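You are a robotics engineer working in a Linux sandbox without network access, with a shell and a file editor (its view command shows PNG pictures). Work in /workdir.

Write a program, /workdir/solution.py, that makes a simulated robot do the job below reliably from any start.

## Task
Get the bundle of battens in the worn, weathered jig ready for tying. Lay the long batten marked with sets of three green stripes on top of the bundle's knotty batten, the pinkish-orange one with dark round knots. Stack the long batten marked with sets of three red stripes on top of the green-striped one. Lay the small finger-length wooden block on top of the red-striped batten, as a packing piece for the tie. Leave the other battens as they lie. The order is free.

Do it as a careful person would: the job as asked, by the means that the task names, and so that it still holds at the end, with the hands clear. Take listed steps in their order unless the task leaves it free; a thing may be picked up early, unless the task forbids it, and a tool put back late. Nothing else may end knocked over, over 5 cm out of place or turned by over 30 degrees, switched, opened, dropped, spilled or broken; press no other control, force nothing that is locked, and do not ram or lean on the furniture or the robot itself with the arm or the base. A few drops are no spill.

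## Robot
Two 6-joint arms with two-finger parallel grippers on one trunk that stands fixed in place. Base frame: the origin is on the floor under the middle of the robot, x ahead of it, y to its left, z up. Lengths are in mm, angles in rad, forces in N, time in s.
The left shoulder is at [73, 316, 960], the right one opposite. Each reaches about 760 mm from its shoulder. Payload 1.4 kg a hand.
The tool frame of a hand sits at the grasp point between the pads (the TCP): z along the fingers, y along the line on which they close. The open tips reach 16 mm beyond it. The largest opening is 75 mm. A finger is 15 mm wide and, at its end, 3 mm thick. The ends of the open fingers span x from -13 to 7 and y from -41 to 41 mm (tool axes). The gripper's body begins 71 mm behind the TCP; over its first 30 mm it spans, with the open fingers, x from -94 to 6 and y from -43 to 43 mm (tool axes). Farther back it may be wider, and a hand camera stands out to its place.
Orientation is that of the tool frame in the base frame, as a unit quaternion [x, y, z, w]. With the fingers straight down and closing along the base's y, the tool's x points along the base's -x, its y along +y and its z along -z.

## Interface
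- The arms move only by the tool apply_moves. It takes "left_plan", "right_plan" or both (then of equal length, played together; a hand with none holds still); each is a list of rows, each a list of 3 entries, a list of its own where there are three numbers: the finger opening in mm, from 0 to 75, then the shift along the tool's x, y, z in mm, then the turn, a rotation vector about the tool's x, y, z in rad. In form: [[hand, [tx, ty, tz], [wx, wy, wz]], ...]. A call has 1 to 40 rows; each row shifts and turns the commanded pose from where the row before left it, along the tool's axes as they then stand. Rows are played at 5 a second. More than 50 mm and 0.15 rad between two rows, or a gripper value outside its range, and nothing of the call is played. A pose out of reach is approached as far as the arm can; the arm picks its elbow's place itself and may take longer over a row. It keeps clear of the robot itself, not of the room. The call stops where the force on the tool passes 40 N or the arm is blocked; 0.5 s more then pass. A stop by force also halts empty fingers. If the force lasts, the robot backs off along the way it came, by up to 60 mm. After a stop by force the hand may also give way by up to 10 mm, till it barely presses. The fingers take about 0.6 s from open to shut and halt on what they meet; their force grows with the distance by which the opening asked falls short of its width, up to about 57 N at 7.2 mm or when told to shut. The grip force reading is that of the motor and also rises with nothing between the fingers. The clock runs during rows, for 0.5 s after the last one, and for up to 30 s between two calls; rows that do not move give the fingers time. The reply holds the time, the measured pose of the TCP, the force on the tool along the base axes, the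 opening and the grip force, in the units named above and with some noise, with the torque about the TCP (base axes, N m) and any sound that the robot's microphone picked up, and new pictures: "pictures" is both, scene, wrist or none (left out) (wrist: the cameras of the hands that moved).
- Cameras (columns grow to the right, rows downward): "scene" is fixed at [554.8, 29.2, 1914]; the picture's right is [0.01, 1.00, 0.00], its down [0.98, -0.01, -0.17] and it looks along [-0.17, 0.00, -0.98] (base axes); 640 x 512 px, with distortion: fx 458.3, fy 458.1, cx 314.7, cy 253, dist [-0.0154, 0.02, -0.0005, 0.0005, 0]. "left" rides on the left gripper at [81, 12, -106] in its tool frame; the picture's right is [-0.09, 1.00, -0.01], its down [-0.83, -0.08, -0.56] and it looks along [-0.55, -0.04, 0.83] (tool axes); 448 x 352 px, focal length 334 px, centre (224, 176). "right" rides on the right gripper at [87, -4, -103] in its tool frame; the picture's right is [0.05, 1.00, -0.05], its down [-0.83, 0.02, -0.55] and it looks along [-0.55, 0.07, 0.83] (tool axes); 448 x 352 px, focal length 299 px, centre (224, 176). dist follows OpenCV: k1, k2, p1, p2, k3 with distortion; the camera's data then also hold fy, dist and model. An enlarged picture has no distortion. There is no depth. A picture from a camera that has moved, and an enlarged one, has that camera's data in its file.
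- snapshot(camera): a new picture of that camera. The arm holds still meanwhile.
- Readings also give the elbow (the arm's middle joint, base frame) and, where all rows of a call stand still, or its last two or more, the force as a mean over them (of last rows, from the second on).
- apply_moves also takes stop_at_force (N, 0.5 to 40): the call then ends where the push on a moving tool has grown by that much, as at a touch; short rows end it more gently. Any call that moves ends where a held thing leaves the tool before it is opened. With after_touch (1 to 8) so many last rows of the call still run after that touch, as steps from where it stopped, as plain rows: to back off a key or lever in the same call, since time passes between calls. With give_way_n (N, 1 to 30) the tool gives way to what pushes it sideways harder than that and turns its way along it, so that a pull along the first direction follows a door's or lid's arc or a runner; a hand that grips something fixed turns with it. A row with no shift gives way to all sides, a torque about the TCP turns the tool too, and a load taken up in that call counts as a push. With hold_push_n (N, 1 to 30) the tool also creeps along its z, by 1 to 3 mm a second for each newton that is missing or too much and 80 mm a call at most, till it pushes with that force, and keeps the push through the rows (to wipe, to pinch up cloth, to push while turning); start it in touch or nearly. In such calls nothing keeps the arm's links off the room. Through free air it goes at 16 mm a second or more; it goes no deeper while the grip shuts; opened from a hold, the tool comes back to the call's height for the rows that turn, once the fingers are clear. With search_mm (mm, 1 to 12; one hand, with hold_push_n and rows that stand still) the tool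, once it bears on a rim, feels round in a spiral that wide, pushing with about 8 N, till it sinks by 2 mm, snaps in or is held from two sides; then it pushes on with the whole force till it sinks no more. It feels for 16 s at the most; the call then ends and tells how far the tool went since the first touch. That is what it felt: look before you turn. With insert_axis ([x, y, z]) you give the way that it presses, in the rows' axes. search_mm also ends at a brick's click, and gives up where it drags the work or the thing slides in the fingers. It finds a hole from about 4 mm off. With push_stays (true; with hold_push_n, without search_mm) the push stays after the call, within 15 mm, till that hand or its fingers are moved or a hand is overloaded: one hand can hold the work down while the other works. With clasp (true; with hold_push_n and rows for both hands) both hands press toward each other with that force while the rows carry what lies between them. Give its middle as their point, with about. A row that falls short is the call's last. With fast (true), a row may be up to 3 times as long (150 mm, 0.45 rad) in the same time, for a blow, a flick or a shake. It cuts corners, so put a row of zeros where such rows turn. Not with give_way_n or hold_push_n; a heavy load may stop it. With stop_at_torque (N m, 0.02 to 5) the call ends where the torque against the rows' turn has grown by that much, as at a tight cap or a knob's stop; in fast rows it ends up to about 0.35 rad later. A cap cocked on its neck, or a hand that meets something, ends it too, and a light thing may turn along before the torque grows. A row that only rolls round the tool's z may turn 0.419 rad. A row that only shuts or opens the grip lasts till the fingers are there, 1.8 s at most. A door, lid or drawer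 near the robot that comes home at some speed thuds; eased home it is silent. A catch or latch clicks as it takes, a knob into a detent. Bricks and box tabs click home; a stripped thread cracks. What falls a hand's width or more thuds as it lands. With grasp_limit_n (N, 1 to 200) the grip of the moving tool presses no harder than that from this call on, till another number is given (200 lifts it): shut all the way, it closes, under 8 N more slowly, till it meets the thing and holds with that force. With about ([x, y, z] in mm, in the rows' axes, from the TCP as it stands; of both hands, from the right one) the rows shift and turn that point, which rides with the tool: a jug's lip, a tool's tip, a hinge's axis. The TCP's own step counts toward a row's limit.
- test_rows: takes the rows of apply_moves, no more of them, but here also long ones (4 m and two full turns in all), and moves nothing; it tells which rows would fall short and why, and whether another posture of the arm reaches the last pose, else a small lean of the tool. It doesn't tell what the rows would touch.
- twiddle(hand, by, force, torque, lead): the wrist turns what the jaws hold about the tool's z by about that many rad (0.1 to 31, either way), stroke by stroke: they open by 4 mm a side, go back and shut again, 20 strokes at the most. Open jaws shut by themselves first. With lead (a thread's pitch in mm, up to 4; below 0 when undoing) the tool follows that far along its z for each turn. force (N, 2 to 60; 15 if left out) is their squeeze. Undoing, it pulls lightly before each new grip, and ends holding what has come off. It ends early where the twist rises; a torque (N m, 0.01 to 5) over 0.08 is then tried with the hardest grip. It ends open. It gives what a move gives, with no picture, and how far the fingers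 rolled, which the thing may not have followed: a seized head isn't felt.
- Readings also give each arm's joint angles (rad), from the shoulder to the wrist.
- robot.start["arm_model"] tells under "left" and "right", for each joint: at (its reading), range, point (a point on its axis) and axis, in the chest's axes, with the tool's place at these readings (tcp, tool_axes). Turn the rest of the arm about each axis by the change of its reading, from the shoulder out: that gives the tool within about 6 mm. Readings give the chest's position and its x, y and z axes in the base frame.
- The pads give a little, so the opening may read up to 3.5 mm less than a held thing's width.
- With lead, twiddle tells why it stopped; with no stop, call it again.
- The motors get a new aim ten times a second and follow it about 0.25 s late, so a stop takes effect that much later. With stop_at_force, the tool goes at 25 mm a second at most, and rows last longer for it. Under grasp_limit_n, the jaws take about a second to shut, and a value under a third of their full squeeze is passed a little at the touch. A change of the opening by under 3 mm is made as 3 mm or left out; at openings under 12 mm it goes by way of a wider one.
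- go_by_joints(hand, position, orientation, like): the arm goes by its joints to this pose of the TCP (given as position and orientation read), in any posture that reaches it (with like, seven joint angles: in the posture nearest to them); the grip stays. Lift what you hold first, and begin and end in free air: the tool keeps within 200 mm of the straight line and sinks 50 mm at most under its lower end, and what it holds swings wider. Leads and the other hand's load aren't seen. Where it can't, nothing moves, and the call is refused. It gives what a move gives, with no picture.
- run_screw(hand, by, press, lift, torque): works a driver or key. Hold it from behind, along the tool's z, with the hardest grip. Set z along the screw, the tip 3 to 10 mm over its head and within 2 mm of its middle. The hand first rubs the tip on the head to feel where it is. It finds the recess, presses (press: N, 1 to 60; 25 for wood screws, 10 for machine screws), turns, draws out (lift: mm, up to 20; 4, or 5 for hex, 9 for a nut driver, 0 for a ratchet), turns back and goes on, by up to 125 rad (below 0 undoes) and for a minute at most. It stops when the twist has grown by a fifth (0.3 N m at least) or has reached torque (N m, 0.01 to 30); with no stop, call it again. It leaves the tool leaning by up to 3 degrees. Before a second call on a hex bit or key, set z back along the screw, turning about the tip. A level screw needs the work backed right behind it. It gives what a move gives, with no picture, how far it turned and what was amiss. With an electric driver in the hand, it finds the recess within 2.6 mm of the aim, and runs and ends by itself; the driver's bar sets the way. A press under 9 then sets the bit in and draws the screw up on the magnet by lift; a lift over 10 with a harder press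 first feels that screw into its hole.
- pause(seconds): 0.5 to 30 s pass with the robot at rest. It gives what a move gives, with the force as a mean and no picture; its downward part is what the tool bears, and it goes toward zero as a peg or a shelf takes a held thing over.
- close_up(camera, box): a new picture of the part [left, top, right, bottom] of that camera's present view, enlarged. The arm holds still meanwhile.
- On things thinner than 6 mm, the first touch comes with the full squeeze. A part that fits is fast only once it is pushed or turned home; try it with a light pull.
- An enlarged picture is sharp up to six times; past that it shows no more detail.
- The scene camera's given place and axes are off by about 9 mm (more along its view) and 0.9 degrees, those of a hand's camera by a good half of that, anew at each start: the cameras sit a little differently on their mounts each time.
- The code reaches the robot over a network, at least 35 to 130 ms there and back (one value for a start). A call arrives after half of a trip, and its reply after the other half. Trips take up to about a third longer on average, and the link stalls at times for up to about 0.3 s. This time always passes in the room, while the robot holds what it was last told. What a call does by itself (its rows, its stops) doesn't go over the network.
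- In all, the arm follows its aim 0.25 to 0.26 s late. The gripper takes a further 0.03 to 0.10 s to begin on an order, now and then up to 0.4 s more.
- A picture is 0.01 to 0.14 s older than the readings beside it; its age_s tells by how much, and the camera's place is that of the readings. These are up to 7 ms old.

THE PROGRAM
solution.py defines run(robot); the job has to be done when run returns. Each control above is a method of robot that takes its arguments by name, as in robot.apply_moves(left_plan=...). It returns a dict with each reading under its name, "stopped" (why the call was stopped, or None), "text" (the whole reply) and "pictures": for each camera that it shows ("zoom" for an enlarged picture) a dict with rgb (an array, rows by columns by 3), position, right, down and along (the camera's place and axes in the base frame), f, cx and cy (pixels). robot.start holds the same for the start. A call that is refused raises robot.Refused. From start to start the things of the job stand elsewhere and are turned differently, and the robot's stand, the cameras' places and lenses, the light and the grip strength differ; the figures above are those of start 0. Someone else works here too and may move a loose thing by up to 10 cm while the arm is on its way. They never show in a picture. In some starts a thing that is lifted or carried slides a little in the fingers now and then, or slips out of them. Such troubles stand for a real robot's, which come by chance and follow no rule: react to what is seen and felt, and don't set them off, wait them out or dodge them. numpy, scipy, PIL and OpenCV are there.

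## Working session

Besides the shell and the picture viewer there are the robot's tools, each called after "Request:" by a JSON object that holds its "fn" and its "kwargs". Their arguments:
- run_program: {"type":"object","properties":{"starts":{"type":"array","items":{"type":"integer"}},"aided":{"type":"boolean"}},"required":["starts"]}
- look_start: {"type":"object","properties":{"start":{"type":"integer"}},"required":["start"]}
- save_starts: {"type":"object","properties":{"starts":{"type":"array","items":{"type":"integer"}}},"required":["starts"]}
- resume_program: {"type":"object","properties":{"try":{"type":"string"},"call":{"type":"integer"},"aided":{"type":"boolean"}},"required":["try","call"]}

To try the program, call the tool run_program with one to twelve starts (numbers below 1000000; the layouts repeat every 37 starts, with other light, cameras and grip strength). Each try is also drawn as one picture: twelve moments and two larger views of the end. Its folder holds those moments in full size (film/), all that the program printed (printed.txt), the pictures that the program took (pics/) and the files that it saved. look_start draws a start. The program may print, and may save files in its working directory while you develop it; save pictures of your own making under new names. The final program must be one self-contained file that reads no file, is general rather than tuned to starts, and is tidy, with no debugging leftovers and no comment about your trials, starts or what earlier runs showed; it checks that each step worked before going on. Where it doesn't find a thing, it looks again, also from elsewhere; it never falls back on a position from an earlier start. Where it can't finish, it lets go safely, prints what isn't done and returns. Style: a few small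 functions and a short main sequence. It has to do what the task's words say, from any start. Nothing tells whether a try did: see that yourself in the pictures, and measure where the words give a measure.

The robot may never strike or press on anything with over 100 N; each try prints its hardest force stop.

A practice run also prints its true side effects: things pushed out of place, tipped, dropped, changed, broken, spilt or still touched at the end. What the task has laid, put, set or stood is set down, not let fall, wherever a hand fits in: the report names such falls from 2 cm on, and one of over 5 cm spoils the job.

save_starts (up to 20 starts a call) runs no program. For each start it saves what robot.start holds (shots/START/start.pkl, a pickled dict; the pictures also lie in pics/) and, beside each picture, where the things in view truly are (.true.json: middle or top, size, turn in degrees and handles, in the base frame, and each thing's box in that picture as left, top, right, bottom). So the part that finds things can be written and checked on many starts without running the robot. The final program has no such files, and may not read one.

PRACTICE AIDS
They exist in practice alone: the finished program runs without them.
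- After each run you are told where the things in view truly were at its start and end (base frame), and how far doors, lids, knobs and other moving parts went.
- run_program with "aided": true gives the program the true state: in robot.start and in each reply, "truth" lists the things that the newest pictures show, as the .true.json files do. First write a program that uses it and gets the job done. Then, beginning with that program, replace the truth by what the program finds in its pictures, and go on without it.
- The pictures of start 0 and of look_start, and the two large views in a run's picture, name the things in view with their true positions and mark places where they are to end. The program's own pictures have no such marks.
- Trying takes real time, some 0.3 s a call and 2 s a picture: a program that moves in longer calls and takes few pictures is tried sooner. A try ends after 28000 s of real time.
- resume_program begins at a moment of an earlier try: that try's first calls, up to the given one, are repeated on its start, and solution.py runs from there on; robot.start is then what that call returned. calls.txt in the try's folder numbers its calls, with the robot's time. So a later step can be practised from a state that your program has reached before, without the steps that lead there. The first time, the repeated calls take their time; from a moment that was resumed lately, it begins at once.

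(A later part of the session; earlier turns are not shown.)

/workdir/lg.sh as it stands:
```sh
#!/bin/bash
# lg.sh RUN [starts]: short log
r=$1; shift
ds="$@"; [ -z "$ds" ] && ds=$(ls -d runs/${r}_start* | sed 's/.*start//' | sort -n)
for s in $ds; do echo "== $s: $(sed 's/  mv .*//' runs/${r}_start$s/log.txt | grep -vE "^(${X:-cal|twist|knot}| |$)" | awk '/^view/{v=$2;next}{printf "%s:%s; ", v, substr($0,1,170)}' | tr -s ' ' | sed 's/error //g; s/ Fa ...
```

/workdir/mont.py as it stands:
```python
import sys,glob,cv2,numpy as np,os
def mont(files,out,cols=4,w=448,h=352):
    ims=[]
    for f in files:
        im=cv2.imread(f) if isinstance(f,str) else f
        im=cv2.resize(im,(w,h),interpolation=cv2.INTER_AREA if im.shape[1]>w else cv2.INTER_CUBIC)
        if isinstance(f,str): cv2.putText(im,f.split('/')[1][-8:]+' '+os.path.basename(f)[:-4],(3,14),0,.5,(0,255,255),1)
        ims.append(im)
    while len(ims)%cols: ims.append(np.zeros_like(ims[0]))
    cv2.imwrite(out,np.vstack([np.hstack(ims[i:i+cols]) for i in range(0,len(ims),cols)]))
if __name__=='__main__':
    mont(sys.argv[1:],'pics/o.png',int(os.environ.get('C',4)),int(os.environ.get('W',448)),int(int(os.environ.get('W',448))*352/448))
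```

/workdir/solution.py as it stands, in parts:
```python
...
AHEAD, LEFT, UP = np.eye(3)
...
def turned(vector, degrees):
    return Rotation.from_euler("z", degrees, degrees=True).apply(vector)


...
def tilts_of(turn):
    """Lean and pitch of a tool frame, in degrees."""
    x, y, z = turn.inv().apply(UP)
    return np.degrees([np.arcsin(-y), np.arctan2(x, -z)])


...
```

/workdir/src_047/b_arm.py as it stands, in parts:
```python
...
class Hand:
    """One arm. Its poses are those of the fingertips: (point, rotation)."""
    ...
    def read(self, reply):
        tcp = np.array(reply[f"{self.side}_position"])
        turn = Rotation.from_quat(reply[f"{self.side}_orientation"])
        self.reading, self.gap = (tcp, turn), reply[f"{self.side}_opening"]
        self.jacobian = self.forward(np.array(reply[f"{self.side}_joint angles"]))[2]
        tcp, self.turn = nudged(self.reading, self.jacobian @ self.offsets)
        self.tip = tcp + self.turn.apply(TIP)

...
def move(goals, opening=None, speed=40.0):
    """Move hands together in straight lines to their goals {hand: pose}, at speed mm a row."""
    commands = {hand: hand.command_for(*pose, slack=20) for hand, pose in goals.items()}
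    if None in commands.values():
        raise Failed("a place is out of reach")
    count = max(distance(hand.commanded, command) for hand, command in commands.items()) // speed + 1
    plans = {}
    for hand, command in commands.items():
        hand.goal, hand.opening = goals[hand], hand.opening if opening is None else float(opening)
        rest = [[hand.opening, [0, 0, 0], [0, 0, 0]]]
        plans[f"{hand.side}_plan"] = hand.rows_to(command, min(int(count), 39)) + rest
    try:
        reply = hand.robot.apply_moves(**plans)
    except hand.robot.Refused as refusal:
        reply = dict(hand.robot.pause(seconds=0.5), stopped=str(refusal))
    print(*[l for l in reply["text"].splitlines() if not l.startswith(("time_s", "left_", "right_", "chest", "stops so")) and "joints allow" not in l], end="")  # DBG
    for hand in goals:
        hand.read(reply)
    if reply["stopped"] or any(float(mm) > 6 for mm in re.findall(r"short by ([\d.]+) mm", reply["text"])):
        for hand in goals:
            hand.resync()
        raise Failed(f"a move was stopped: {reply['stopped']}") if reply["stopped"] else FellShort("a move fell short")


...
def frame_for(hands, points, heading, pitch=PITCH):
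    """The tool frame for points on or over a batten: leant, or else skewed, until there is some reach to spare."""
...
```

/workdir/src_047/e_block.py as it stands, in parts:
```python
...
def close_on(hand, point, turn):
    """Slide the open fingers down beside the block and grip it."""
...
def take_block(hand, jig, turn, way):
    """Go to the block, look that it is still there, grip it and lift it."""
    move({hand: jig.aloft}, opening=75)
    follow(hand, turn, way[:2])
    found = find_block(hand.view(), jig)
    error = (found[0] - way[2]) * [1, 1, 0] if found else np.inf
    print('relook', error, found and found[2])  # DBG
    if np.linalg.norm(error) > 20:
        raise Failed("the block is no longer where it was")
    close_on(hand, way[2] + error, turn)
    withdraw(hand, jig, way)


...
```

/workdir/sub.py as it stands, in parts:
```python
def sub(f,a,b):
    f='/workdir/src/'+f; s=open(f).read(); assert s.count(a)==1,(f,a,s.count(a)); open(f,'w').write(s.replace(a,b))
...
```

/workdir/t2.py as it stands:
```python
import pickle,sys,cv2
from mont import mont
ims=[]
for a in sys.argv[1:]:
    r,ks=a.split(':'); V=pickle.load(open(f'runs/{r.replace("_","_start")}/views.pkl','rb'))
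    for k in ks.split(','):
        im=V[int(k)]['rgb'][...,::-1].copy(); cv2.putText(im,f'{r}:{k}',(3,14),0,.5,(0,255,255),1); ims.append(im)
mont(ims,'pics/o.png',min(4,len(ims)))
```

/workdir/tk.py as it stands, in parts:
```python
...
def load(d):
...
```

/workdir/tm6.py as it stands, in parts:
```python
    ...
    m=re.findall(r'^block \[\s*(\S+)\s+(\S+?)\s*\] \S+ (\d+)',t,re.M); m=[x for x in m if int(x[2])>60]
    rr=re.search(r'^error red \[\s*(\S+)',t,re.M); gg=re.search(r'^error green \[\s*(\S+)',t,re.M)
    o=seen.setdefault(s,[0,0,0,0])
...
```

View /workdir/pics/o.png

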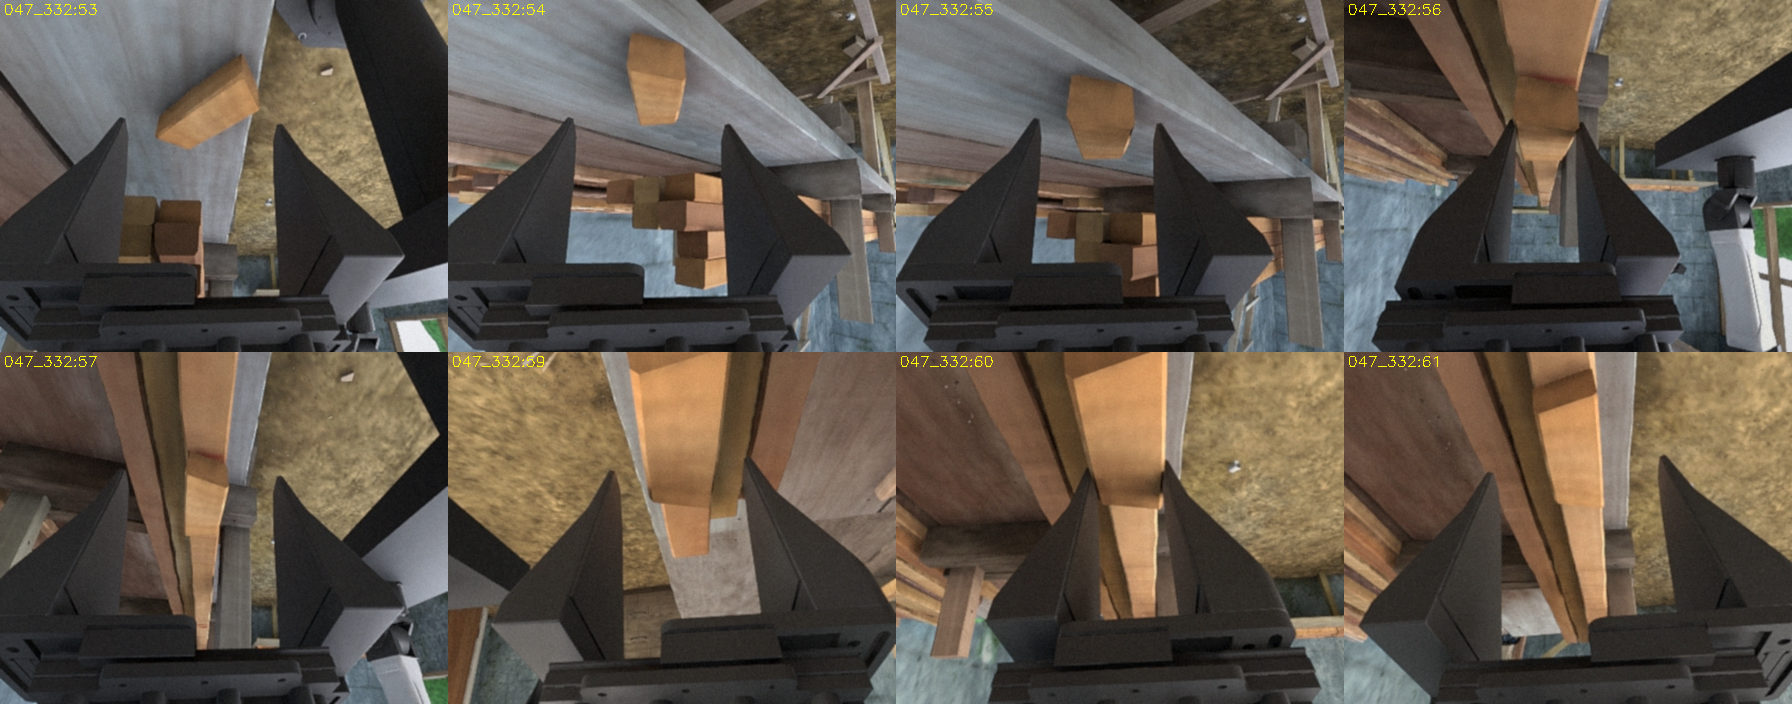

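```bash
cd /workdir && n=$(grep -n "error red" runs/047_start331/log.txt | sed -n 2p | cut -d: -f1); sed -n "$((n+5)),$((n+26))p" runs/047_start331/log.txt | sed 's/<lay_batten//; s/  mv //' | cut -c1-240; grep -c "held up" runs/0[34]*/log.txt | grep -v ":0"; for f in runs/0[34]*/log.txt; do a=$(grep -m1 "error red" $f | cut -d']' -f1); l=$(grep -A1 -m1 "error red" $f | grep -o "ln-[0-9]*" | head -1); echo "$l $a $(( $(echo $f | sed 's/.*start//; s/\/.*//') % 37 ))"; done | grep -E "^ln-(2[0-9]|[3-9][0-9])" | sort -t- -k2 -n | tr -s ' ' | tr '\n' ';' | sed 's/error red//g'
```

```text
reach<take_batten | l [705. 391. 841.] e[1.3 0.3 0.4] r[-0.   0.1 -0. ] t[-1.  3. -9.] ln-32 g50.9 | r [ 603. -133.  839.] e[1.5 1.5 3.7] r[ 0.3 -0.8 -0.4] t[ 3.  2. -5.] ln-32 g50.5
shift<settle<take_batten | l [705. 391. 841.] e[1.3 0.3 0.4] r[-0.   0.1 -0. ] t[-2.  2. -9.] ln-32 g50.9 | r [ 603. -133.  839.] e[2.3 1.6 1.7] r[ 0.1 -0.4 -0.2] t[ 2.  1. -7.] ln-32 g50.9
shift<settle<take_batten | l [705. 391. 841.] e[ 0.2  0.7 -2.4] r[-0.1  0.3  0.1] t[-2.  2. -9.] ln-32 g50.9 | r [ 603. -133.  839.] e[2.5 1.7 1.4] r[ 0.1 -0.7 -0.2] t[-0.  0. -8.] ln-32 g50.5
shift<settle<take_batten | l [705. 391. 841.] e[ 0.2  0.6 -2.3] r[-0.1  0.3  0.1] t[-3.  2. -8.] ln-32 g50.9 | r [ 603. -133.  839.] e[2.4 1.3 0.8] r[ 0.3 -0.5  0.2] t[-2. -1. -9.] ln-32 g50.9
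shift<settle<take_batten | l [705. 391. 841.] e[-1.2  0.1 -9.5] r[-0.2  0.6  0.1] t[-3.  1. -6.] ln-32 g50.9 | r [ 603. -133.  839.] e[2.3 1.2 0.5] r[ 0.1 -0.5  0.1] t[ -3.  -2. -10.] ln-32 g50.5
shift<settle<take_batten | l [705. 391. 841.] e[-1.5  0.4 -9.2] r[-0.   0.3 -0.2] t[-2.  1.  1.] ln-32 g50.9 | r [ 603. -133.  839.] e[2.4 1.1 0.4] r[ 0.  -0.5  0.1] t[ -5.  -3. -10.] ln-32 g50.5
shift<grip<take_batten | l [705. 391. 841.] e[ 1.7  0.2 -5.6] r[ 0.  -0.4 -0.3] t[-2.  1.  1.] ln-32 g38.0 | r [ 603. -133.  839.] e[2.1 1.  0.3] r[ 0.  -0.4  0.3] t[ -5.  -3. -10.] ln-32 g38.4
gaps [38.0, 38.4] True
reach<carry_batten | l [707. 391. 861.] e[ -4.4  -4.3 -13.7] r[ 0.2  1.7 -3.1] t[0. 0. 0.] ln-34 g38.0 | r [ 605. -132.  865.] e[-0.5 -1.7 -6.8] r[ 0.4  0.5 -1.5] t[0. 0. 0.] ln-34 g38.4
shift<settle<carry_batten | l [707. 391. 861.] e[-1.4 -1.7 -3.5] r[ 0.6  0.9 -2.9] t[ 3.  3. 10.] ln-34 g38.0 | r [ 605. -132.  865.] e[ 1.9 -0.2 -0.3] r[ 0.9 -0.4 -1.3] t[0. 1. 5.] ln-34 g38.4
reach<carry_batten | l [641. 367. 864.] e[ 2.3  4.8 -2.9] r[-0.1  0.1 -0.1] t[ 3.  3. 10.] ln-20 g38.0 | r [ 576. -160.  862.] e[-0.1  6.6  9.3] r[ 0.7 -1.3  1.2] t[0. 1. 5.] ln-20 g38.4
shift<settle<carry_batten | l [641. 367. 864.] e[0.7 2.7 1.2] r[ 0.4  0.3 -0. ] t[ 1. -0. 12.] ln-20 g38.0 | r [ 576. -160.  862.] e[1.  3.7 7.6] r[ 1.2 -1.3  1.3] t[ 0. -3. -2.] ln-20 g38.4
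shift<settle<carry_batten | l [641. 367. 864.] e[-0.   1.7  0.7] r[0.5 0.5 0. ] t[ 1. -2. 11.] ln-20 g38.0 | r [ 576. -160.  862.] e[1.  2.8 4.9] r[ 1.3 -1.1  1.3] t[-0. -6. -7.] ln-20 g38.4
shift<settle<carry_batten | l [641. 367. 864.] e[-0.9  0.   0.9] r[ 0.5  0.7 -0.1] t[ 1. -3. 10.] ln-20 g38.0 | r [ 576. -160.  862.] e[0.1 1.3 1.2] r[ 1.4 -0.9  1.2] t[ -1.  -8. -11.] ln-20 g38.4
reach<carry_batten | l [641. 367. 853.] e[-0.9 -0.6 12.3] r[ 0.6  0.1 -0.3] t[ 1. -3. 10.] ln-18 g38.0 | r [ 576. -160.  851.] e[ 2.4  0.6 -0.6] r[ 1.6 -1.5  1. ] t[ -1.  -8. -11.] ln-18 g38.4
shift<settle<carry_batten | l [641. 367. 853.] e[-1.5 -1.8  6.3] r[ 0.   0.7 -0.5] t[ 2. -3.  2.] ln-18 g38.0 | r [ 576. -160.  851.] e[ 1.2 -1.4 -1.5] r[ 1.2 -0.9  1. ] t[ -3.  -8. -10.] ln-18 g38.4
shift<settle<carry_batten | l [641. 367. 853.] e[-0.9 -2.7  2.5] r[-0.2  1.  -0.6] t[ 3. -2. -3.] ln-18 g38.0 | r [ 576. -160.  851.] e[ 0.6 -2.3 -2.1] r[ 0.9 -0.7  0.9] t[-3. -7. -9.] ln-18 g38.4
shift<settle<carry_batten | l [641. 367. 853.] e[ 0.2 -3.6 -0. ] r[-0.4  1.1 -0.8] t[ 3.  0. -5.] ln-18 g38.0 | r [ 576. -160.  851.] e[-0.4 -2.4 -2. ] r[ 0.8 -0.6  0.8] t[-4. -6. -8.] ln-18 g38.4
shift<settle<carry_batten | l [641. 367. 853.] e[-0.6 -1.3 -0.6] r[-0.6  1.1 -0.5] t[ 3.  3. -5.] ln-18 g38.0 | r [ 576. -160.  851.] e[-0.7 -1.7 -2.1] r[ 0.6 -0.6  0.8] t[-4. -4. -6.] ln-18 g38.4
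shift<settle<carry_batten | l [641. 367. 853.] e[-0.7 -2.7 -5.1] r[-1.   1.2 -0.5] t[ 4.  4. -4.] ln-18 g38.0 | r [ 576. -160.  851.] e[-1.8 -2.6 -1.1] r[ 0.1 -0.4  0.8] t[-3. -3. -5.] ln-18 g38.4
twist lean [ 1.1 -1.7 -1.2]
shift<set_down<carry_batten | l [641. 367. 846.] e[ -3.   -2.5 -10.4] r[-0.9  1.9 -0.6] t[ 4.  4. -4.] ln-18 g38.0 | r [ 576. -160.  844.] e[-4.3 -2.7 -1.7] r[-0.   0.1  0.6] t[-3. -3. -5.] ln-18 g38.4
runs/031_start40/log.txt:4
runs/032_start116/log.txt:2
runs/032_start79/log.txt:6
runs/033_start116/log.txt:6
runs/035_start66/log.txt:1
runs/036_start40/log.txt:5
runs/043_start153/log.txt:1
runs/043_start40/log.txt:3
runs/045_start323/log.txt:6
runs/047_start331/log.txt:1
ln-20  [144.3 173.1 14;ln-20  [144.5 173.6 14;ln-20  [157.2 171.9 18;ln-20  [168.6 185.9 33;ln-20  [201.1 189.4 28;ln-20  [201.7 190.7 28;ln-22  [147.5 173.5 14;ln-22  [158.7 174.8 18;ln-22  [168.6 185. 33;ln-26  [136.6 130.9 3;ln-26  [136.7 131.2 3;ln-26  [138.4 132.6 3;ln-30  [196.8 155.9 35;ln-32  [197.1 157.1 35;ln-34  [170.3 198.5 31;ln-34  [171.6 201. 31;ln-34  [172. 199.9 31;ln-34  [172.8 201.7 31;
```

```bash
cd /workdir && cat > ed.py <<'E'
from sub import *
sub('b_arm.py','''        hand.read(reply)
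    if reply''','''        hand.read(reply)
        if f"{hand.side} hand out of reach" in reply["text"]:  # the next rows go on from the turn that it got to
            hand.commanded = hand.commanded[0], hand.reading[1]
    if reply''')
sub('e_block.py','''    close_on(hand, way[2] + error, turn)''','''    sideways = turn.apply(LEFT) * [1, 1, 0]
    close_on(hand, way[2] + error @ sideways * sideways, turn)''')
E
python ed.py && ./build.sh; cat > t45.py <<'E'
import pickle,json,types,sys,numpy as np
from solution import *
np.set_printoptions(precision=0,suppress=True,linewidth=200)
for s in (63,100,137):
    R=types.SimpleNamespace(start=pickle.load(open(f'shots/{s}/start.pkl','rb')))
    H=Hand(R,'left'),Hand(R,'right')
    T={t['name'].split('-')[0].split()[0]:t for t in json.load(open(f'shots/{s}/pics/000_scene.true.json'))['things']}
    print(s,{k:(t['centre'],t['yaw']) for k,t in T.items() if k!='wooden'})
    for c in ('knotty','green','red'):
        t=T[c]; al=turned(AHEAD,t['yaw']); p=np.array(t['centre'])
        for pitch in (-15,-30):
          out=[]
          for inset in (0,50,100,130,160):
            try: out.append(round(tilts_of(frame_for(H,[p+inset*al,p+518*al],al,pitch))[0]))
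            except Failed: out.append(None)
          for h in (45,80,95):
            off=h*(UP+np.tan(np.radians(30-pitch))*al)+11*UP
            try: out.append(('h',round(tilts_of(frame_for(H,[p+off,p+518*al+off],al,pitch))[0])))
            except Failed: out.append(('h',None))
          print('  ',c,pitch,out)
E
python t45.py
```

```text
1013 solution.py
63 {'green': ([711.0, 297.0, 882.0], -128.0), 'knotty': ([649.0, 330.0, 860.0], -129.0), 'red': ([752.0, 254.0, 838.0], -128.0), 'short': ([379.0, -367.0, 778.0], -35.0)}
   knotty -15 [22, 12, 4, 0, 0, ('h', 20), ('h', 18), ('h', None)]
   knotty -30 [8, 2, 0, 0, 0, ('h', 4), ('h', None), ('h', None)]
   green -15 [40, 30, 24, 20, 16, ('h', 36), ('h', 36), ('h', 36)]
   green -30 [28, 20, 14, 12, 10, ('h', 22), ('h', None), ('h', None)]
   red -15 [52, 40, 32, 28, 24, ('h', 44), ('h', 40), ('h', 40)]
   red -30 [38, 30, 24, 22, 18, ('h', 30), ('h', 28), ('h', 28)]
100 {'green': ([711.0, 298.0, 884.0], -128.0), 'knotty': ([649.0, 330.0, 862.0], -129.0), 'red': ([752.0, 254.0, 840.0], -128.0), 'short': ([379.0, -367.0, 780.0], -35.0)}
   knotty -15 [22, 12, 4, 2, 0, ('h', 20), ('h', 18), ('h', None)]
   knotty -30 [8, 2, 0, 0, 0, ('h', 4), ('h', None), ('h', None)]
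   green -15 [40, 30, 24, 20, 16, ('h', 38), ('h', 36), ('h', 36)]
   green -30 [28, 20, 14, 12, 10, ('h', 22), ('h', None), ('h', None)]
   red -15 [52, 40, 32, 28, 24, ('h', 44), ('h', 42), ('h', 40)]
   red -30 [38, 30, 24, 22, 20, ('h', 30), ('h', 28), ('h', 28)]
137 {'green': ([711.0, 298.0, 881.0], -128.0), 'knotty': ([649.0, 330.0, 859.0], -129.0), 'red': ([752.0, 254.0, 837.0], -128.0), 'short': ([379.0, -367.0, 777.0], -35.0)}
   knotty -15 [22, 12, 4, 0, 0, ('h', 18), ('h', 18), ('h', None)]
   knotty -30 [8, 2, 0, 0, 0, ('h', 4), ('h', None), ('h', None)]
   green -15 [40, 30, 22, 20, 16, ('h', 36), ('h', 36), ('h', 34)]
   green -30 [28, 20, 14, 12, 10, ('h', 22), ('h', None), ('h', None)]
   red -15 [52, 40, 32, 28, 24, ('h', 44), ('h', 40), ('h', 40)]
   red -30 [38, 30, 24, 22, 18, ('h', 30), ('h', 28), ('h', 26)]
```

View /workdir/shots/100/pics/000_scene.png

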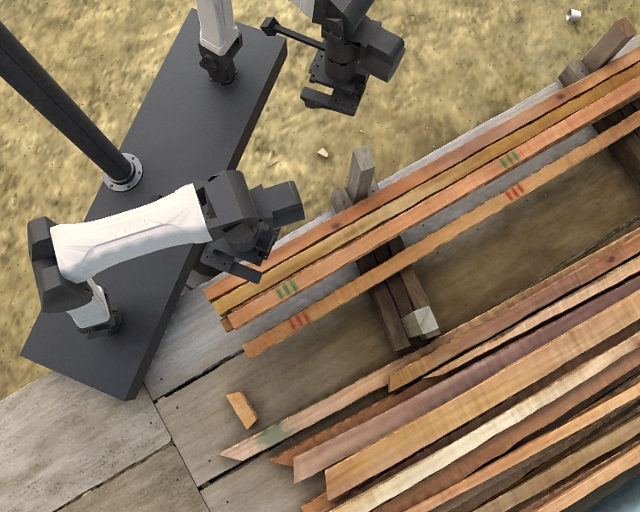

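Request:
{"fn": "run_program", "kwargs": {"starts": [301,310,314,349,354,360,333,334,335,336,337,339]}}

```text
start 301: the program ran to its end; ended at 456 s after 282 calls; force stops 0; side effects: none; picture: runs/048_start301/film.png
truly, at the start (base frame, mm): green-marked batten middle [546.0, 392.0, 894.0], turned -90.0 degrees; knotty batten middle [478.0, 379.0, 872.0], turned -91.0 degrees; red-marked batten middle [606.0, 383.0, 850.0], turned -90.0 degrees; short batten end middle [545.0, -254.0, 790.0], turned 24.0 degrees; wooden batten middle [478.0, 383.0, 850.0], turned -91.0 degrees; wooden batten middle [511.0, 382.0, 872.0], turned -91.0 degrees; wooden batten middle [511.0, 379.0, 850.0], turned -91.0 degrees; wooden batten middle [543.0, 393.0, 872.0], turned -91.0 degrees; wooden batten middle [543.0, 375.0, 850.0], turned -91.0 degrees
truly, at the end (base frame, mm): green-marked batten middle [479.0, 391.0, 894.0], turned -91.0 degrees; knotty batten middle [478.0, 379.0, 872.0], turned -91.0 degrees; red-marked batten middle [479.0, 389.0, 916.0], turned -91.0 degrees; short batten end middle [479.0, 385.0, 938.0], turned -91.0 degrees; wooden batten middle [478.0, 383.0, 850.0], turned -91.0 degrees; wooden batten middle [510.0, 382.0, 872.0], turned -90.0 degrees; wooden batten middle [510.0, 379.0, 850.0], turned -91.0 degrees; wooden batten middle [541.0, 393.0, 872.0], turned -90.0 degrees; wooden batten middle [543.0, 375.0, 850.0], turned -90.0 degrees

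start 310: the program ran to its end; ended at 414 s after 262 calls; force stops 0; side effects: none; picture: runs/048_start310/film.png
truly, at the start (base frame, mm): green-marked batten middle [505.0, 460.0, 889.0], turned -89.0 degrees; knotty batten middle [436.0, 446.0, 867.0], turned -90.0 degrees; red-marked batten middle [585.0, 493.0, 845.0], turned -87.0 degrees; short batten end middle [486.0, -172.0, 785.0], turned 53.0 degrees; wooden batten middle [436.0, 450.0, 845.0], turned -90.0 degrees; wooden batten middle [469.0, 450.0, 867.0], turned -90.0 degrees; wooden batten middle [469.0, 447.0, 845.0], turned -90.0 degrees; wooden batten middle [502.0, 461.0, 867.0], turned -90.0 degrees; wooden batten middle [502.0, 443.0, 845.0], turned -90.0 degrees
truly, at the end (base frame, mm): green-marked batten middle [435.0, 460.0, 889.0], turned -90.0 degrees; knotty batten middle [436.0, 446.0, 867.0], turned -90.0 degrees; red-marked batten middle [436.0, 461.0, 911.0], turned -90.0 degrees; short batten end middle [440.0, 463.0, 933.0], turned -90.0 degrees; wooden batten middle [436.0, 450.0, 845.0], turned -90.0 degrees; wooden batten middle [469.0, 450.0, 867.0], turned -90.0 degrees; wooden batten middle [469.0, 447.0, 845.0], turned -90.0 degrees; wooden batten middle [502.0, 461.0, 867.0], turned -90.0 degrees; wooden batten middle [502.0, 443.0, 845.0], turned -90.0 degrees

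start 314: the program ran to its end; ended at 416 s after 266 calls; force stops 0; side effects: none; picture: runs/048_start314/film.png
truly, at the start (base frame, mm): green-marked batten middle [539.0, 417.0, 885.0], turned -90.0 degrees; knotty batten middle [471.0, 404.0, 863.0], turned -91.0 degrees; red-marked batten middle [630.0, 445.0, 841.0], turned -90.0 degrees; short batten end middle [426.0, -171.0, 781.0], turned -130.0 degrees; wooden batten middle [471.0, 408.0, 841.0], turned -91.0 degrees; wooden batten middle [503.0, 407.0, 863.0], turned -91.0 degrees; wooden batten middle [503.0, 404.0, 841.0], turned -91.0 degrees; wooden batten middle [536.0, 418.0, 863.0], turned -91.0 degrees; wooden batten middle [536.0, 400.0, 841.0], turned -91.0 degrees
truly, at the end (base frame, mm): green-marked batten middle [475.0, 416.0, 885.0], turned -91.0 degrees; knotty batten middle [473.0, 404.0, 863.0], turned -91.0 degrees; red-marked batten middle [474.0, 418.0, 907.0], turned -90.0 degrees; short batten end middle [474.0, 414.0, 929.0], turned 89.0 degrees; wooden batten middle [471.0, 408.0, 841.0], turned -91.0 degrees; wooden batten middle [506.0, 407.0, 863.0], turned -91.0 degrees; wooden batten middle [503.0, 404.0, 841.0], turned -91.0 degrees; wooden batten middle [538.0, 418.0, 863.0], turned -91.0 degrees; wooden batten middle [536.0, 400.0, 841.0], turned -91.0 degrees

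start 349: the program ran to its end; ended at 334 s after 220 calls; force stops 0; side effects: none; picture: runs/048_start349/film.png
truly, at the start (base frame, mm): green-marked batten middle [459.0, 439.0, 878.0], turned -88.0 degrees; knotty batten middle [391.0, 423.0, 856.0], turned -88.0 degrees; red-marked batten middle [569.0, 452.0, 834.0], turned -89.0 degrees; short batten end middle [509.0, -267.0, 774.0], turned 73.0 degrees; wooden batten middle [391.0, 427.0, 834.0], turned -88.0 degrees; wooden batten middle [424.0, 428.0, 856.0], turned -88.0 degrees; wooden batten middle [424.0, 424.0, 834.0], turned -88.0 degrees; wooden batten middle [456.0, 440.0, 856.0], turned -88.0 degrees; wooden batten middle [457.0, 422.0, 834.0], turned -88.0 degrees
truly, at the end (base frame, mm): green-marked batten middle [392.0, 437.0, 878.0], turned -88.0 degrees; knotty batten middle [391.0, 423.0, 856.0], turned -88.0 degrees; red-marked batten middle [392.0, 434.0, 900.0], turned -88.0 degrees; short batten end middle [392.0, 428.0, 922.0], turned 94.0 degrees; wooden batten middle [391.0, 427.0, 834.0], turned -88.0 degrees; wooden batten middle [424.0, 428.0, 856.0], turned -88.0 degrees; wooden batten middle [424.0, 424.0, 834.0], turned -88.0 degrees; wooden batten middle [456.0, 440.0, 856.0], turned -88.0 degrees; wooden batten middle [457.0, 422.0, 834.0], turned -88.0 degrees

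start 354: the program ran to its end; ended at 286 s after 221 calls; force stops 0; side effects: none; picture: runs/048_start354/film.png
truly, at the start (base frame, mm): green-marked batten middle [525.0, 460.0, 889.0], turned -87.0 degrees; knotty batten middle [457.0, 444.0, 867.0], turned -88.0 degrees; red-marked batten middle [632.0, 495.0, 845.0], turned -84.0 degrees; short batten end middle [542.0, -304.0, 785.0], turned 55.0 degrees; wooden batten middle [457.0, 448.0, 845.0], turned -88.0 degrees; wooden batten middle [490.0, 449.0, 867.0], turned -88.0 degrees; wooden batten middle [522.0, 461.0, 867.0], turned -88.0 degrees; wooden batten middle [523.0, 443.0, 845.0], turned -88.0 degrees
truly, at the end (base frame, mm): green-marked batten middle [458.0, 461.0, 889.0], turned -88.0 degrees; knotty batten middle [457.0, 444.0, 867.0], turned -88.0 degrees; red-marked batten middle [610.0, 459.0, 850.0], turned -88.0 degrees; short batten end middle [542.0, -304.0, 785.0], turned 55.0 degrees; wooden batten middle [457.0, 448.0, 845.0], turned -88.0 degrees; wooden batten middle [489.0, 449.0, 867.0], turned -88.0 degrees; wooden batten middle [490.0, 445.0, 845.0], turned -88.0 degrees; wooden batten middle [520.0, 461.0, 867.0], turned -88.0 degrees; wooden batten middle [522.0, 443.0, 845.0], turned -88.0 degrees

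start 360: the program ran to its end; ended at 339 s after 216 calls; force stops 0; side effects: none; picture: runs/048_start360/film.png
truly, at the start (base frame, mm): green-marked batten middle [488.0, 441.0, 882.0], turned -91.0 degrees; knotty batten middle [419.0, 429.0, 860.0], turned -91.0 degrees; red-marked batten middle [537.0, 456.0, 838.0], turned -91.0 degrees; short batten end middle [489.0, -494.0, 778.0], turned -14.0 degrees; wooden batten middle [419.0, 433.0, 838.0], turned -91.0 degrees; wooden batten middle [452.0, 432.0, 860.0], turned -91.0 degrees; wooden batten middle [452.0, 429.0, 838.0], turned -91.0 degrees; wooden batten middle [485.0, 443.0, 860.0], turned -91.0 degrees; wooden batten middle [485.0, 424.0, 838.0], turned -91.0 degrees
truly, at the end (base frame, mm): green-marked batten middle [420.0, 444.0, 882.0], turned -91.0 degrees; knotty batten middle [419.0, 429.0, 860.0], turned -91.0 degrees; red-marked batten middle [421.0, 442.0, 904.0], turned -91.0 degrees; short batten end middle [422.0, 444.0, 926.0], turned -91.0 degrees; wooden batten middle [419.0, 433.0, 838.0], turned -91.0 degrees; wooden batten middle [452.0, 432.0, 860.0], turned -91.0 degrees; wooden batten middle [452.0, 429.0, 838.0], turned -91.0 degrees; wooden batten middle [485.0, 443.0, 860.0], turned -91.0 degrees; wooden batten middle [485.0, 424.0, 838.0], turned -91.0 degrees

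start 333: the program ran to its end; ended at 328 s after 213 calls; force stops 0; side effects: none; picture: runs/048_start333/film.png
truly, at the start (base frame, mm): green-marked batten middle [553.0, 357.0, 882.0], turned -96.0 degrees; knotty batten middle [484.0, 351.0, 860.0], turned -97.0 degrees; red-marked batten middle [612.0, 342.0, 838.0], turned -96.0 degrees; short batten end middle [561.0, -351.0, 778.0], turned 26.0 degrees; wooden batten middle [484.0, 355.0, 838.0], turned -97.0 degrees; wooden batten middle [517.0, 351.0, 860.0], turned -97.0 degrees; wooden batten middle [516.0, 348.0, 838.0], turned -97.0 degrees; wooden batten middle [551.0, 359.0, 860.0], turned -97.0 degrees; wooden batten middle [549.0, 340.0, 838.0], turned -97.0 degrees
truly, at the end (base frame, mm): green-marked batten middle [486.0, 365.0, 882.0], turned -97.0 degrees; knotty batten middle [484.0, 351.0, 860.0], turned -97.0 degrees; red-marked batten middle [486.0, 361.0, 904.0], turned -97.0 degrees; short batten end middle [487.0, 362.0, 926.0], turned -97.0 degrees; wooden batten middle [484.0, 355.0, 838.0], turned -97.0 degrees; wooden batten middle [517.0, 351.0, 860.0], turned -97.0 degrees; wooden batten middle [516.0, 348.0, 838.0], turned -97.0 degrees; wooden batten middle [551.0, 359.0, 860.0], turned -97.0 degrees

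start 334: the program ran to its end; ended at 324 s after 215 calls; force stops 0; side effects: none; picture: runs/048_start334/film.png
truly, at the start (base frame, mm): green-marked batten middle [417.0, 445.0, 885.0], turned -84.0 degrees; knotty batten middle [350.0, 426.0, 863.0], turned -85.0 degrees; red-marked batten middle [477.0, 442.0, 841.0], turned -84.0 degrees; short batten end middle [563.0, -429.0, 781.0], turned 34.0 degrees; wooden batten middle [349.0, 430.0, 841.0], turned -85.0 degrees; wooden batten middle [382.0, 432.0, 863.0], turned -85.0 degrees; wooden batten middle [382.0, 429.0, 841.0], turned -85.0 degrees; wooden batten middle [414.0, 446.0, 863.0], turned -85.0 degrees; wooden batten middle [415.0, 428.0, 841.0], turned -85.0 degrees
truly, at the end (base frame, mm): green-marked batten middle [350.0, 439.0, 885.0], turned -85.0 degrees; knotty batten middle [350.0, 426.0, 863.0], turned -85.0 degrees; red-marked batten middle [351.0, 436.0, 907.0], turned -85.0 degrees; short batten end middle [352.0, 437.0, 929.0], turned -85.0 degrees; wooden batten middle [349.0, 430.0, 841.0], turned -85.0 degrees; wooden batten middle [382.0, 432.0, 863.0], turned -85.0 degrees; wooden batten middle [382.0, 429.0, 841.0], turned -85.0 degrees; wooden batten middle [414.0, 446.0, 863.0], turned -85.0 degrees; wooden batten middle [415.0, 428.0, 841.0], turned -85.0 degrees

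start 335: the program ran to its end; ended at 347 s after 226 calls; force stops 0; side effects: none; picture: runs/048_start335/film.png
truly, at the start (base frame, mm): green-marked batten middle [540.0, 398.0, 880.0], turned -91.0 degrees; knotty batten middle [471.0, 386.0, 858.0], turned -92.0 degrees; red-marked batten middle [600.0, 388.0, 836.0], turned -91.0 degrees; short batten end middle [546.0, -314.0, 776.0], turned 98.0 degrees; wooden batten middle [471.0, 390.0, 836.0], turned -92.0 degrees; wooden batten middle [504.0, 389.0, 858.0], turned -92.0 degrees; wooden batten middle [504.0, 386.0, 836.0], turned -92.0 degrees; wooden batten middle [537.0, 400.0, 858.0], turned -92.0 degrees; wooden batten middle [537.0, 381.0, 836.0], turned -92.0 degrees
truly, at the end (base frame, mm): green-marked batten middle [471.0, 396.0, 880.0], turned -92.0 degrees; knotty batten middle [471.0, 386.0, 858.0], turned -92.0 degrees; red-marked batten middle [469.0, 394.0, 902.0], turned -92.0 degrees; short batten end middle [469.0, 389.0, 924.0], turned -92.0 degrees; wooden batten middle [471.0, 390.0, 836.0], turned -92.0 degrees; wooden batten middle [504.0, 389.0, 858.0], turned -92.0 degrees; wooden batten middle [504.0, 386.0, 836.0], turned -92.0 degrees; wooden batten middle [537.0, 400.0, 858.0], turned -92.0 degrees; wooden batten middle [537.0, 381.0, 836.0], turned -92.0 degrees

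start 336: the program ran to its end; ended at 316 s after 213 calls; force stops 0; side effects: none; picture: runs/048_start336/film.png
truly, at the start (base frame, mm): green-marked batten middle [516.0, 354.0, 890.0], turned -93.0 degrees; knotty batten middle [447.0, 344.0, 868.0], turned -93.0 degrees; red-marked batten middle [585.0, 359.0, 846.0], turned -94.0 degrees; short batten end middle [491.0, -576.0, 786.0], turned -101.0 degrees; wooden batten middle [447.0, 348.0, 846.0], turned -93.0 degrees; wooden batten middle [480.0, 346.0, 868.0], turned -93.0 degrees; wooden batten middle [480.0, 342.0, 846.0], turned -93.0 degrees; wooden batten middle [513.0, 355.0, 868.0], turned -93.0 degrees; wooden batten middle [512.0, 337.0, 846.0], turned -93.0 degrees
truly, at the end (base frame, mm): green-marked batten middle [448.0, 358.0, 890.0], turned -93.0 degrees; knotty batten middle [447.0, 344.0, 868.0], turned -93.0 degrees; red-marked batten middle [445.0, 355.0, 912.0], turned -93.0 degrees; short batten end middle [443.0, 359.0, 934.0], turned -93.0 degrees; wooden batten middle [447.0, 348.0, 846.0], turned -93.0 degrees; wooden batten middle [480.0, 346.0, 868.0], turned -93.0 degrees; wooden batten middle [480.0, 342.0, 846.0], turned -93.0 degrees; wooden batten middle [513.0, 355.0, 868.0], turned -93.0 degrees; wooden batten middle [512.0, 337.0, 846.0], turned -93.0 degrees

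start 337: the program ran to its end; ended at 312 s after 213 calls; force stops 0; side effects: none; picture: runs/048_start337/film.png
truly, at the start (base frame, mm): green-marked batten middle [511.0, 414.0, 876.0], turned -92.0 degrees; knotty batten middle [442.0, 403.0, 854.0], turned -92.0 degrees; red-marked batten middle [570.0, 404.0, 832.0], turned -92.0 degrees; short batten end middle [506.0, -468.0, 772.0], turned -27.0 degrees; wooden batten middle [442.0, 407.0, 832.0], turned -92.0 degrees; wooden batten middle [475.0, 406.0, 854.0], turned -92.0 degrees; wooden batten middle [474.0, 402.0, 832.0], turned -92.0 degrees; wooden batten middle [508.0, 416.0, 854.0], turned -92.0 degrees; wooden batten middle [507.0, 397.0, 832.0], turned -92.0 degrees
truly, at the end (base frame, mm): green-marked batten middle [442.0, 416.0, 876.0], turned -92.0 degrees; knotty batten middle [442.0, 403.0, 854.0], turned -92.0 degrees; red-marked batten middle [442.0, 415.0, 898.0], turned -92.0 degrees; short batten end middle [444.0, 415.0, 920.0], turned -93.0 degrees; wooden batten middle [442.0, 407.0, 832.0], turned -92.0 degrees; wooden batten middle [475.0, 406.0, 854.0], turned -92.0 degrees; wooden batten middle [474.0, 402.0, 832.0], turned -92.0 degrees; wooden batten middle [508.0, 416.0, 854.0], turned -92.0 degrees; wooden batten middle [507.0, 397.0, 832.0], turned -92.0 degrees

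start 339: the program ran to its end; ended at 395 s after 261 calls; force stops 0; side effects: none; picture: runs/048_start339/film.png
truly, at the start (base frame, mm): green-marked batten middle [531.0, 343.0, 887.0], turned -96.0 degrees; knotty batten middle [462.0, 338.0, 865.0], turned -97.0 degrees; red-marked batten middle [590.0, 328.0, 843.0], turned -96.0 degrees; short batten end middle [417.0, -297.0, 783.0], turned 78.0 degrees; wooden batten middle [462.0, 342.0, 843.0], turned -97.0 degrees; wooden batten middle [495.0, 338.0, 865.0], turned -97.0 degrees; wooden batten middle [494.0, 334.0, 843.0], turned -97.0 degrees; wooden batten middle [529.0, 345.0, 865.0], turned -97.0 degrees; wooden batten middle [527.0, 327.0, 843.0], turned -97.0 degrees
truly, at the end (base frame, mm): green-marked batten middle [466.0, 354.0, 887.0], turned -97.0 degrees; knotty batten middle [462.0, 338.0, 865.0], turned -97.0 degrees; red-marked batten middle [466.0, 351.0, 909.0], turned -97.0 degrees; short batten end middle [465.0, 352.0, 931.0], turned -96.0 degrees; wooden batten middle [462.0, 342.0, 843.0], turned -97.0 degrees; wooden batten middle [495.0, 338.0, 865.0], turned -97.0 degrees; wooden batten middle [494.0, 334.0, 843.0], turned -97.0 degrees; wooden batten middle [529.0, 345.0, 865.0], turned -97.0 degrees; wooden batten middle [527.0, 327.0, 843.0], turned -97.0 degrees
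```

```bash
cd /workdir; r=$(ls runs | tail -1 | cut -c1-3); X='cal|knot|gap|twist|way75 \[ ?-?0\. +-?0\.|way58|seat|error green' N=700 ./lg.sh $r
```

```text
== 301: 45:red [127.9 132.8] [-66.4 -68.6]; 47:red [ 1. -0.5] [-0.5 -1.3]; 52:block [-26.9 79.7] 114.0 65; 53:block [-24.8 72.5] 114.0 86; 53:way0 [ 70. -40.] 10.7 16 25 [-40. 124. 12.] hlp [-75. -60. -30.] low 27.0; 57:block [-22.5 40.6] 126.0 71; 58:block [-30.4 47.7] 125.0 80; 58:way75 [138. -3.] 12.4 4 25 [-23. 33. 7.] hlp [161. -0. 40.] low 35.0; 59:pinched 31.4; 62:block [87.8 39.4] 158.0 79; 63:relook [ 2.3 0.2 -0. ] 80.76174926757812; 
== 310: 45:red [147.9 175.2] [-65.1 -67.4]; 47:red [143.5 139.9] [-65.1 -66.3]; 49:red [ 0. -0.5] [-0.5 0. ]; 54:block [-37.7 50.1] 141.0 76; 55:block [-38.4 50.2] 141.0 77; 55:way75 [141. -9.] 9.6 4 25 [-26. 39. 7.] hlp [165. 0. 40.] low 35.0; 56:pinched 30.9; 59:block [87.9 31.1] 164.0 79; 60:relook [ 2.4 -0.8 -0. ] 78.43286895751953; 
== 314: 45:red [155.6 171.9] [-65.5 -61.9]; 47:red [142.9 142.1] [-65.2 -62.9]; 49:red [-0.5 0.4] [-0.8 -0.4]; 54:block [-59.4 -41.5] 142.0 69; 54:way0 [178. 72.] 0.4 19 75 [-63. -42. 31.] hlp [15. 24. -0.] low 71.0; 58:block [90.1 33.9] 138.0 78; 59:relook [-0.3 -4.7 -0. ] 76.32013702392578; 
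== 333: 45:red [127.4 132.6] [-66.2 -67.4]; 47:red [ 0.5 -1. ] [-0.6 -0.3]; 52:block [ 32.3 155.8] 123.0 82; 53:relook [-0.4 -1.1 -0. ] 80.45376586914062; 
== 334: 45:red [126.6 132.2] [-67.5 -66.8]; 47:red [ 1.1 -0.5] [-1.1 -0.4]; 52:block [213.7 132.9] 120.0 80; 53:relook [ 2. -2.3 -0. ] 81.47744750976562; 
== 335: 45:red [128.7 133.2] [-66.9 -67.1]; 47:red [-1. -1.5] [-0.1 -1.1]; 53:block [43.8 88.8] 12.0 79; 54:relook [ 0.3 -1.1 -0. ] 79.21102905273438; 
== 336: 45:red [137.5 131. ] [-66.8 -67.3]; 47:red [-3. -1.1] [-0.2 -1. ]; 52:block [263.6 92.9] 173.0 82; 53:relook [-3.9 -3.6 -0. ] 81.13877868652344; 
== 337: 45:red [128.5 133.7] [-66.7 -66.4]; 47:red [1. 0.] [-0.7 -0.4]; 52:block [207. 108.5] 63.0 78; 53:relook [-0.3 -2.5 -0. ] 77.60211181640625; 
== 339: 47:red [125.5 132.7] [-66.3 -67.6]; 49:red [0.5 1. ] [-0.5 -0.4]; 54:block [-15.9 30.2] 175.0 78; 54:way75 [122. 2.] 1.0 16 25 [-7. 28. 10.] hlp [-179. 10. 36.] low 36.0; 55:pinched 31.1; 58:block [100. 31.9] 3.0 79; 59:relook [ 0.6 -0.1 -0. ] 80.0; 
== 349: 45:red [177.6 165.2] [-65.9 -66.5]; 47:red [ 0.6 -2. ] [-0.7 -0.3]; 52:block [33.7 96.5] 158.0 84; 53:relook [-0.6 -3.3 -0. ] 77.7920150756836; 
== 354: 48:red [175.2 210.2] [-63.6 -66.6]; 48:stopped in row 4 (right hand): the held thing left the tool; the commanded pose is now the measured one; 48:lay_batten: a move was stopped: stopped in row 4 (right hand): the held thing left the tool; the commanded pose is now the measured one; 48:resync left [ 1.8 5.3 -6.8]; 55:lay_batten: the red-striped batten was not found; 62:lay_batten: the red-striped batten was not found; 69:lay_batten: the red-striped batten was not found; 76:lay_batten: the red-striped batten was not found; 83:lay_batten: the red-striped batten was not found; 83:Not done: red-striped batten on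 the green one; block on the red one; 
== 360: 45:red [116.8 141.2] [-65.9 -64.2]; 47:red [1.5 1. ] [-0.3 -0.3]; 52:block [267. 94.] 76.0 77; 53:block [267.1 91.5] 77.0 77; 54:relook [-0.8 1.1 -0. ] 76.83711242675781; 
```

```bash
cd /workdir && n=$(grep -n "error red" runs/048_start354/log.txt | sed -n 1p | cut -d: -f1); sed -n "$((n-3)),$((n+32))p" runs/048_start354/log.txt | sed 's/<lay_batten//; s/  mv //' | cut -c1-330; python t2.py 048_354:47,48,49,50
```

```text
reach<hover<measure_batten | l [647. 470. 900.] e[ 4.1  2.1 12.1] r[ 0.9 -1.   0.6] t[0. 0. 0.] ln-42 g74.8 | r [697. -67. 900.] e[ 0.  -4.3  5.8] r[-0.  -0.3 -0.1] t[0. 0. 0.] ln-42 g74.8
view 47 left
view 48 right
error red [175.2 210.2] [-63.6 -66.6]
reach<take_batten | l [620. 506. 870.] e[3.4 0.7 6.2] r[ 0.7 -0.1  0.1] t[0. 0. 0.] ln-42 g50.8 | r [671. -32. 867.] e[ 1.2 -1.9  0.4] r[ 0.1  0.1 -0. ] t[0. 0. 0.] ln-42 g50.8
shift<settle<take_batten | l [620. 506. 870.] e[0.6 0.1 1. ] r[0.4 0.2 0.2] t[-2. -1. -4.] ln-42 g50.8 | r [671. -32. 867.] e[-1.  -1.9 -4.4] r[-0.2  0.5 -0.1] t[-1.  1. -0.] ln-42 g50.8
shift<settle<take_batten | l [620. 506. 870.] e[ 0.7 -0.5  0.4] r[-0.2 -0.3 -0.2] t[-3. -1. -5.] ln-42 g50.8 | r [671. -32. 867.] e[-0.4 -0.8 -4.1] r[ 0.1  0.1 -0. ] t[-0.  3.  3.] ln-42 g50.8
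shift<settle<take_batten | l [620. 506. 870.] e[ 0.5 -0.1  0.5] r[-0.2 -0.3 -0.3] t[-3. -0. -5.] ln-42 g50.8 | r [671. -32. 867.] e[-0.8 -1.1 -4.6] r[-0.1  0.4 -0. ] t[0. 3. 6.] ln-42 g50.8
shift<settle<take_batten | l [620. 506. 870.] e[0.1 0.8 0.4] r[ 0.2 -0.1  0.1] t[-4. -0. -6.] ln-42 g50.8 | r [671. -32. 867.] e[-0.5 -0.2 -0.7] r[-0.1  0.3  0.1] t[1. 4. 9.] ln-42 g50.8
reach<take_batten | l [650. 521. 835.] e[-1.8 -1.4 -2.1] r[-0.   0.2  0.1] t[-4. -0. -6.] ln-42 g50.8 | r [701. -17. 832.] e[-0.7  2.5 13.2] r[ 0.3 -0.8 -0.1] t[1. 4. 9.] ln-42 g50.8
shift<settle<take_batten | l [650. 521. 835.] e[0.5 0.4 1.7] r[ 0.2 -0.1  0.1] t[-2.  1. -4.] ln-42 g50.8 | r [701. -17. 832.] e[-0.7  0.9  2.9] r[-0.1 -0.5 -0.2] t[ 1.  2. -0.] ln-42 g50.8
shift<grip<take_batten | l [650. 521. 835.] e[0.5 0.4 1.7] r[-0.  -0.2  0.2] t[-2.  1. -4.] ln-42 g37.8 | r [701. -17. 832.] e[1.1 2.3 6.8] r[-0.3 -0.8  0.3] t[ 1.  2. -0.] ln-42 g37.8
gaps [37.8, 37.8] True
reach<carry_batten | l [650. 522. 858.] e[  0.1   1.9 -13.7] r[-1.1  1.6  1.4] t[0. 0. 0.] ln-48 g37.8 | r [703. -15. 860.] e[ -6.3  -0.3 -19.3] r[-1.3  2.2  1.7] t[0. 0. 0.] ln-48 g37.8
shift<settle<carry_batten | l [650. 522. 858.] e[ 1.2  1.4 -2.9] r[-0.8 -0.2  1.4] t[-0. -1. 10.] ln-48 g37.5 | r [703. -15. 860.] e[-3.9 -1.2 -8.3] r[-1.5  1.3  1.5] t[ 4.  0. 14.] ln-48 g37.8
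shift<settle<carry_batten | l [650. 522. 858.] e[2.3 2.  4.2] r[-0.9 -1.   1.8] t[-1. -2. 12.] ln-48 g37.5 | r [703. -15. 860.] e[-2.6  0.3  3.8] r[-2.   1.   1.7] t[ 7.  1. 15.] ln-48 g37.8
shift<settle<carry_batten | l [650. 522. 858.] e[2.7 1.5 4.2] r[-0.7 -1.5  1.8] t[-2. -4.  9.] ln-48 g37.5 | r [703. -15. 860.] e[-1.2  1.   3.6] r[-2.   0.7  1.7] t[ 9.  1. 12.] ln-48 g37.8
shift<settle<carry_batten | l [650. 522. 858.] e[1.  0.8 1.2] r[-0.8 -1.6  2.1] t[-4. -5.  6.] ln-48 g37.5 | r [703. -15. 860.] e[-0.9  1.   1.7] r[-2.1  0.7  1.8] t[10.  0. 10.] ln-48 g37.8
reach<carry_batten | l [609. 481. 861.] e[-4.2 -0.1 -5. ] r[-0.2 -0.8  0.5] t[-4. -5.  6.] ln-26 g37.3 | r [625. -56. 858.] e[ 2.7 -0.8 -3.6] r[-0.8  0.4  0.4] t[10.  0. 10.] ln-26 g37.3
shift<settle<carry_batten | l [609. 481. 861.] e[-1.8  0.6  3.4] r[ 0.2 -0.8  0.5] t[-1. -5.  9.] ln-26 g37.0 | r [625. -56. 858.] e[ 2.2  0.1 -0.9] r[-0.5  0.5  0.3] t[ 8.  1. 12.] ln-26 g37.0
stopped in row 4 (right hand): the held thing left the tool; the commanded pose is now the measured onereach<carry_batten | l [609. 481. 850.] e[-8.2 -0.5  4.6] r[-0.3  0.7  1. ] t[0. 0. 0.] ln-26 g21.9 | r [625. -56. 847.] e[2.4 0.6 4.8] r[-0.3  0.   0.6] t[0. 0. 0.] ln-26 g21.9
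lay_batten: a move was stopped: stopped in row 4 (right hand): the held thing left the tool; the commanded pose is now the measured one
shift<let_go<park | l [601. 481. 829.] e[ 9.3  1.6 24.3] r[ 0.3 -2.8 -0.5] t[0. 0. 0.] ln-25 g21.9 | r [628. -56. 827.] e[ 3.3  0.3 24. ] r[ 0.4 -1.7 -0. ] t[0. 0. 0.] ln-26 g21.9
let_go<park<search_batten | l [610. 482. 854.] e[5.6 1.1 2.4] r[ 0.4 -1.2 -0.6] t[0. 0. 0.] ln-28 g59.7 | r [631. -55. 851.] e[7.4 1.9 3.4] r[ 0.6 -1.6 -0.1] t[0. 0. 0.] ln-28 g59.7
rise<park<search_batten | l [568. 457. 929.] e[8.5 2.  3. ] r[ 0.6 -1.9 -1.1] t[0. 0. 0.] ln-28 g59.7
rise<park<search_batten | l [568. 457. 989.] e[ 3.  -0.  -4.3] r[ 0.2 -0.8 -1. ] t[0. 0. 0.] ln-28 g59.7
rise<park<search_batten | r [590. -81. 926.] e[4.  3.3 0. ] r[ 0.2 -0.7 -0.1] t[0. 0. 0.] ln-28 g59.7
rise<park<search_batten | r [590. -81. 986.] e[-0.2 -0.2  9.3] r[ 0.4 -1.  -0. ] t[0. 0. 0.] ln-28 g59.7
stand_by<park<search_batten | l [330. 350. 995.] e[ 4.8  3.9 -3.9] r[ 0.7 -2.1 -0.1] t[0. 0. 0.] ln0 g59.7 | r [ 330. -350.  995.] e[ 3.1 -0.4 -1.8] r[-0.2 -0.8  0.2] t[0. 0. 0.] ln0 g59.7
stand_by<park<search_batten | l [170. 520. 995.] e[ 1.8  5.3 -6.8] r[ 1.1 -1.3 -0.6] t[0. 0. 0.] ln0 g59.7 | r [ 170. -520.  995.] e[-3.   0.2 -3.7] r[ 0.2 -0.2 -0.3] t[0. 0. 0.] ln0 g59.7
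resync left [ 1.8  5.3 -6.8]
view 49 scene
search_views<<genexpr><first_found | l [380. 400. 995.] e[-1.6 -1.7  3.8] r[-0.5 -0.9 -0.5] t[0. 0. 0.] ln0 g59.7
view 50 left
search_views<<genexpr><first_found | l [380. 242. 995.] e[-2.9 -0.2  1.9] r[-0.6 -0.2 -0.7] t[0. 0. 0.] ln0 g59.7
view 51 left
```

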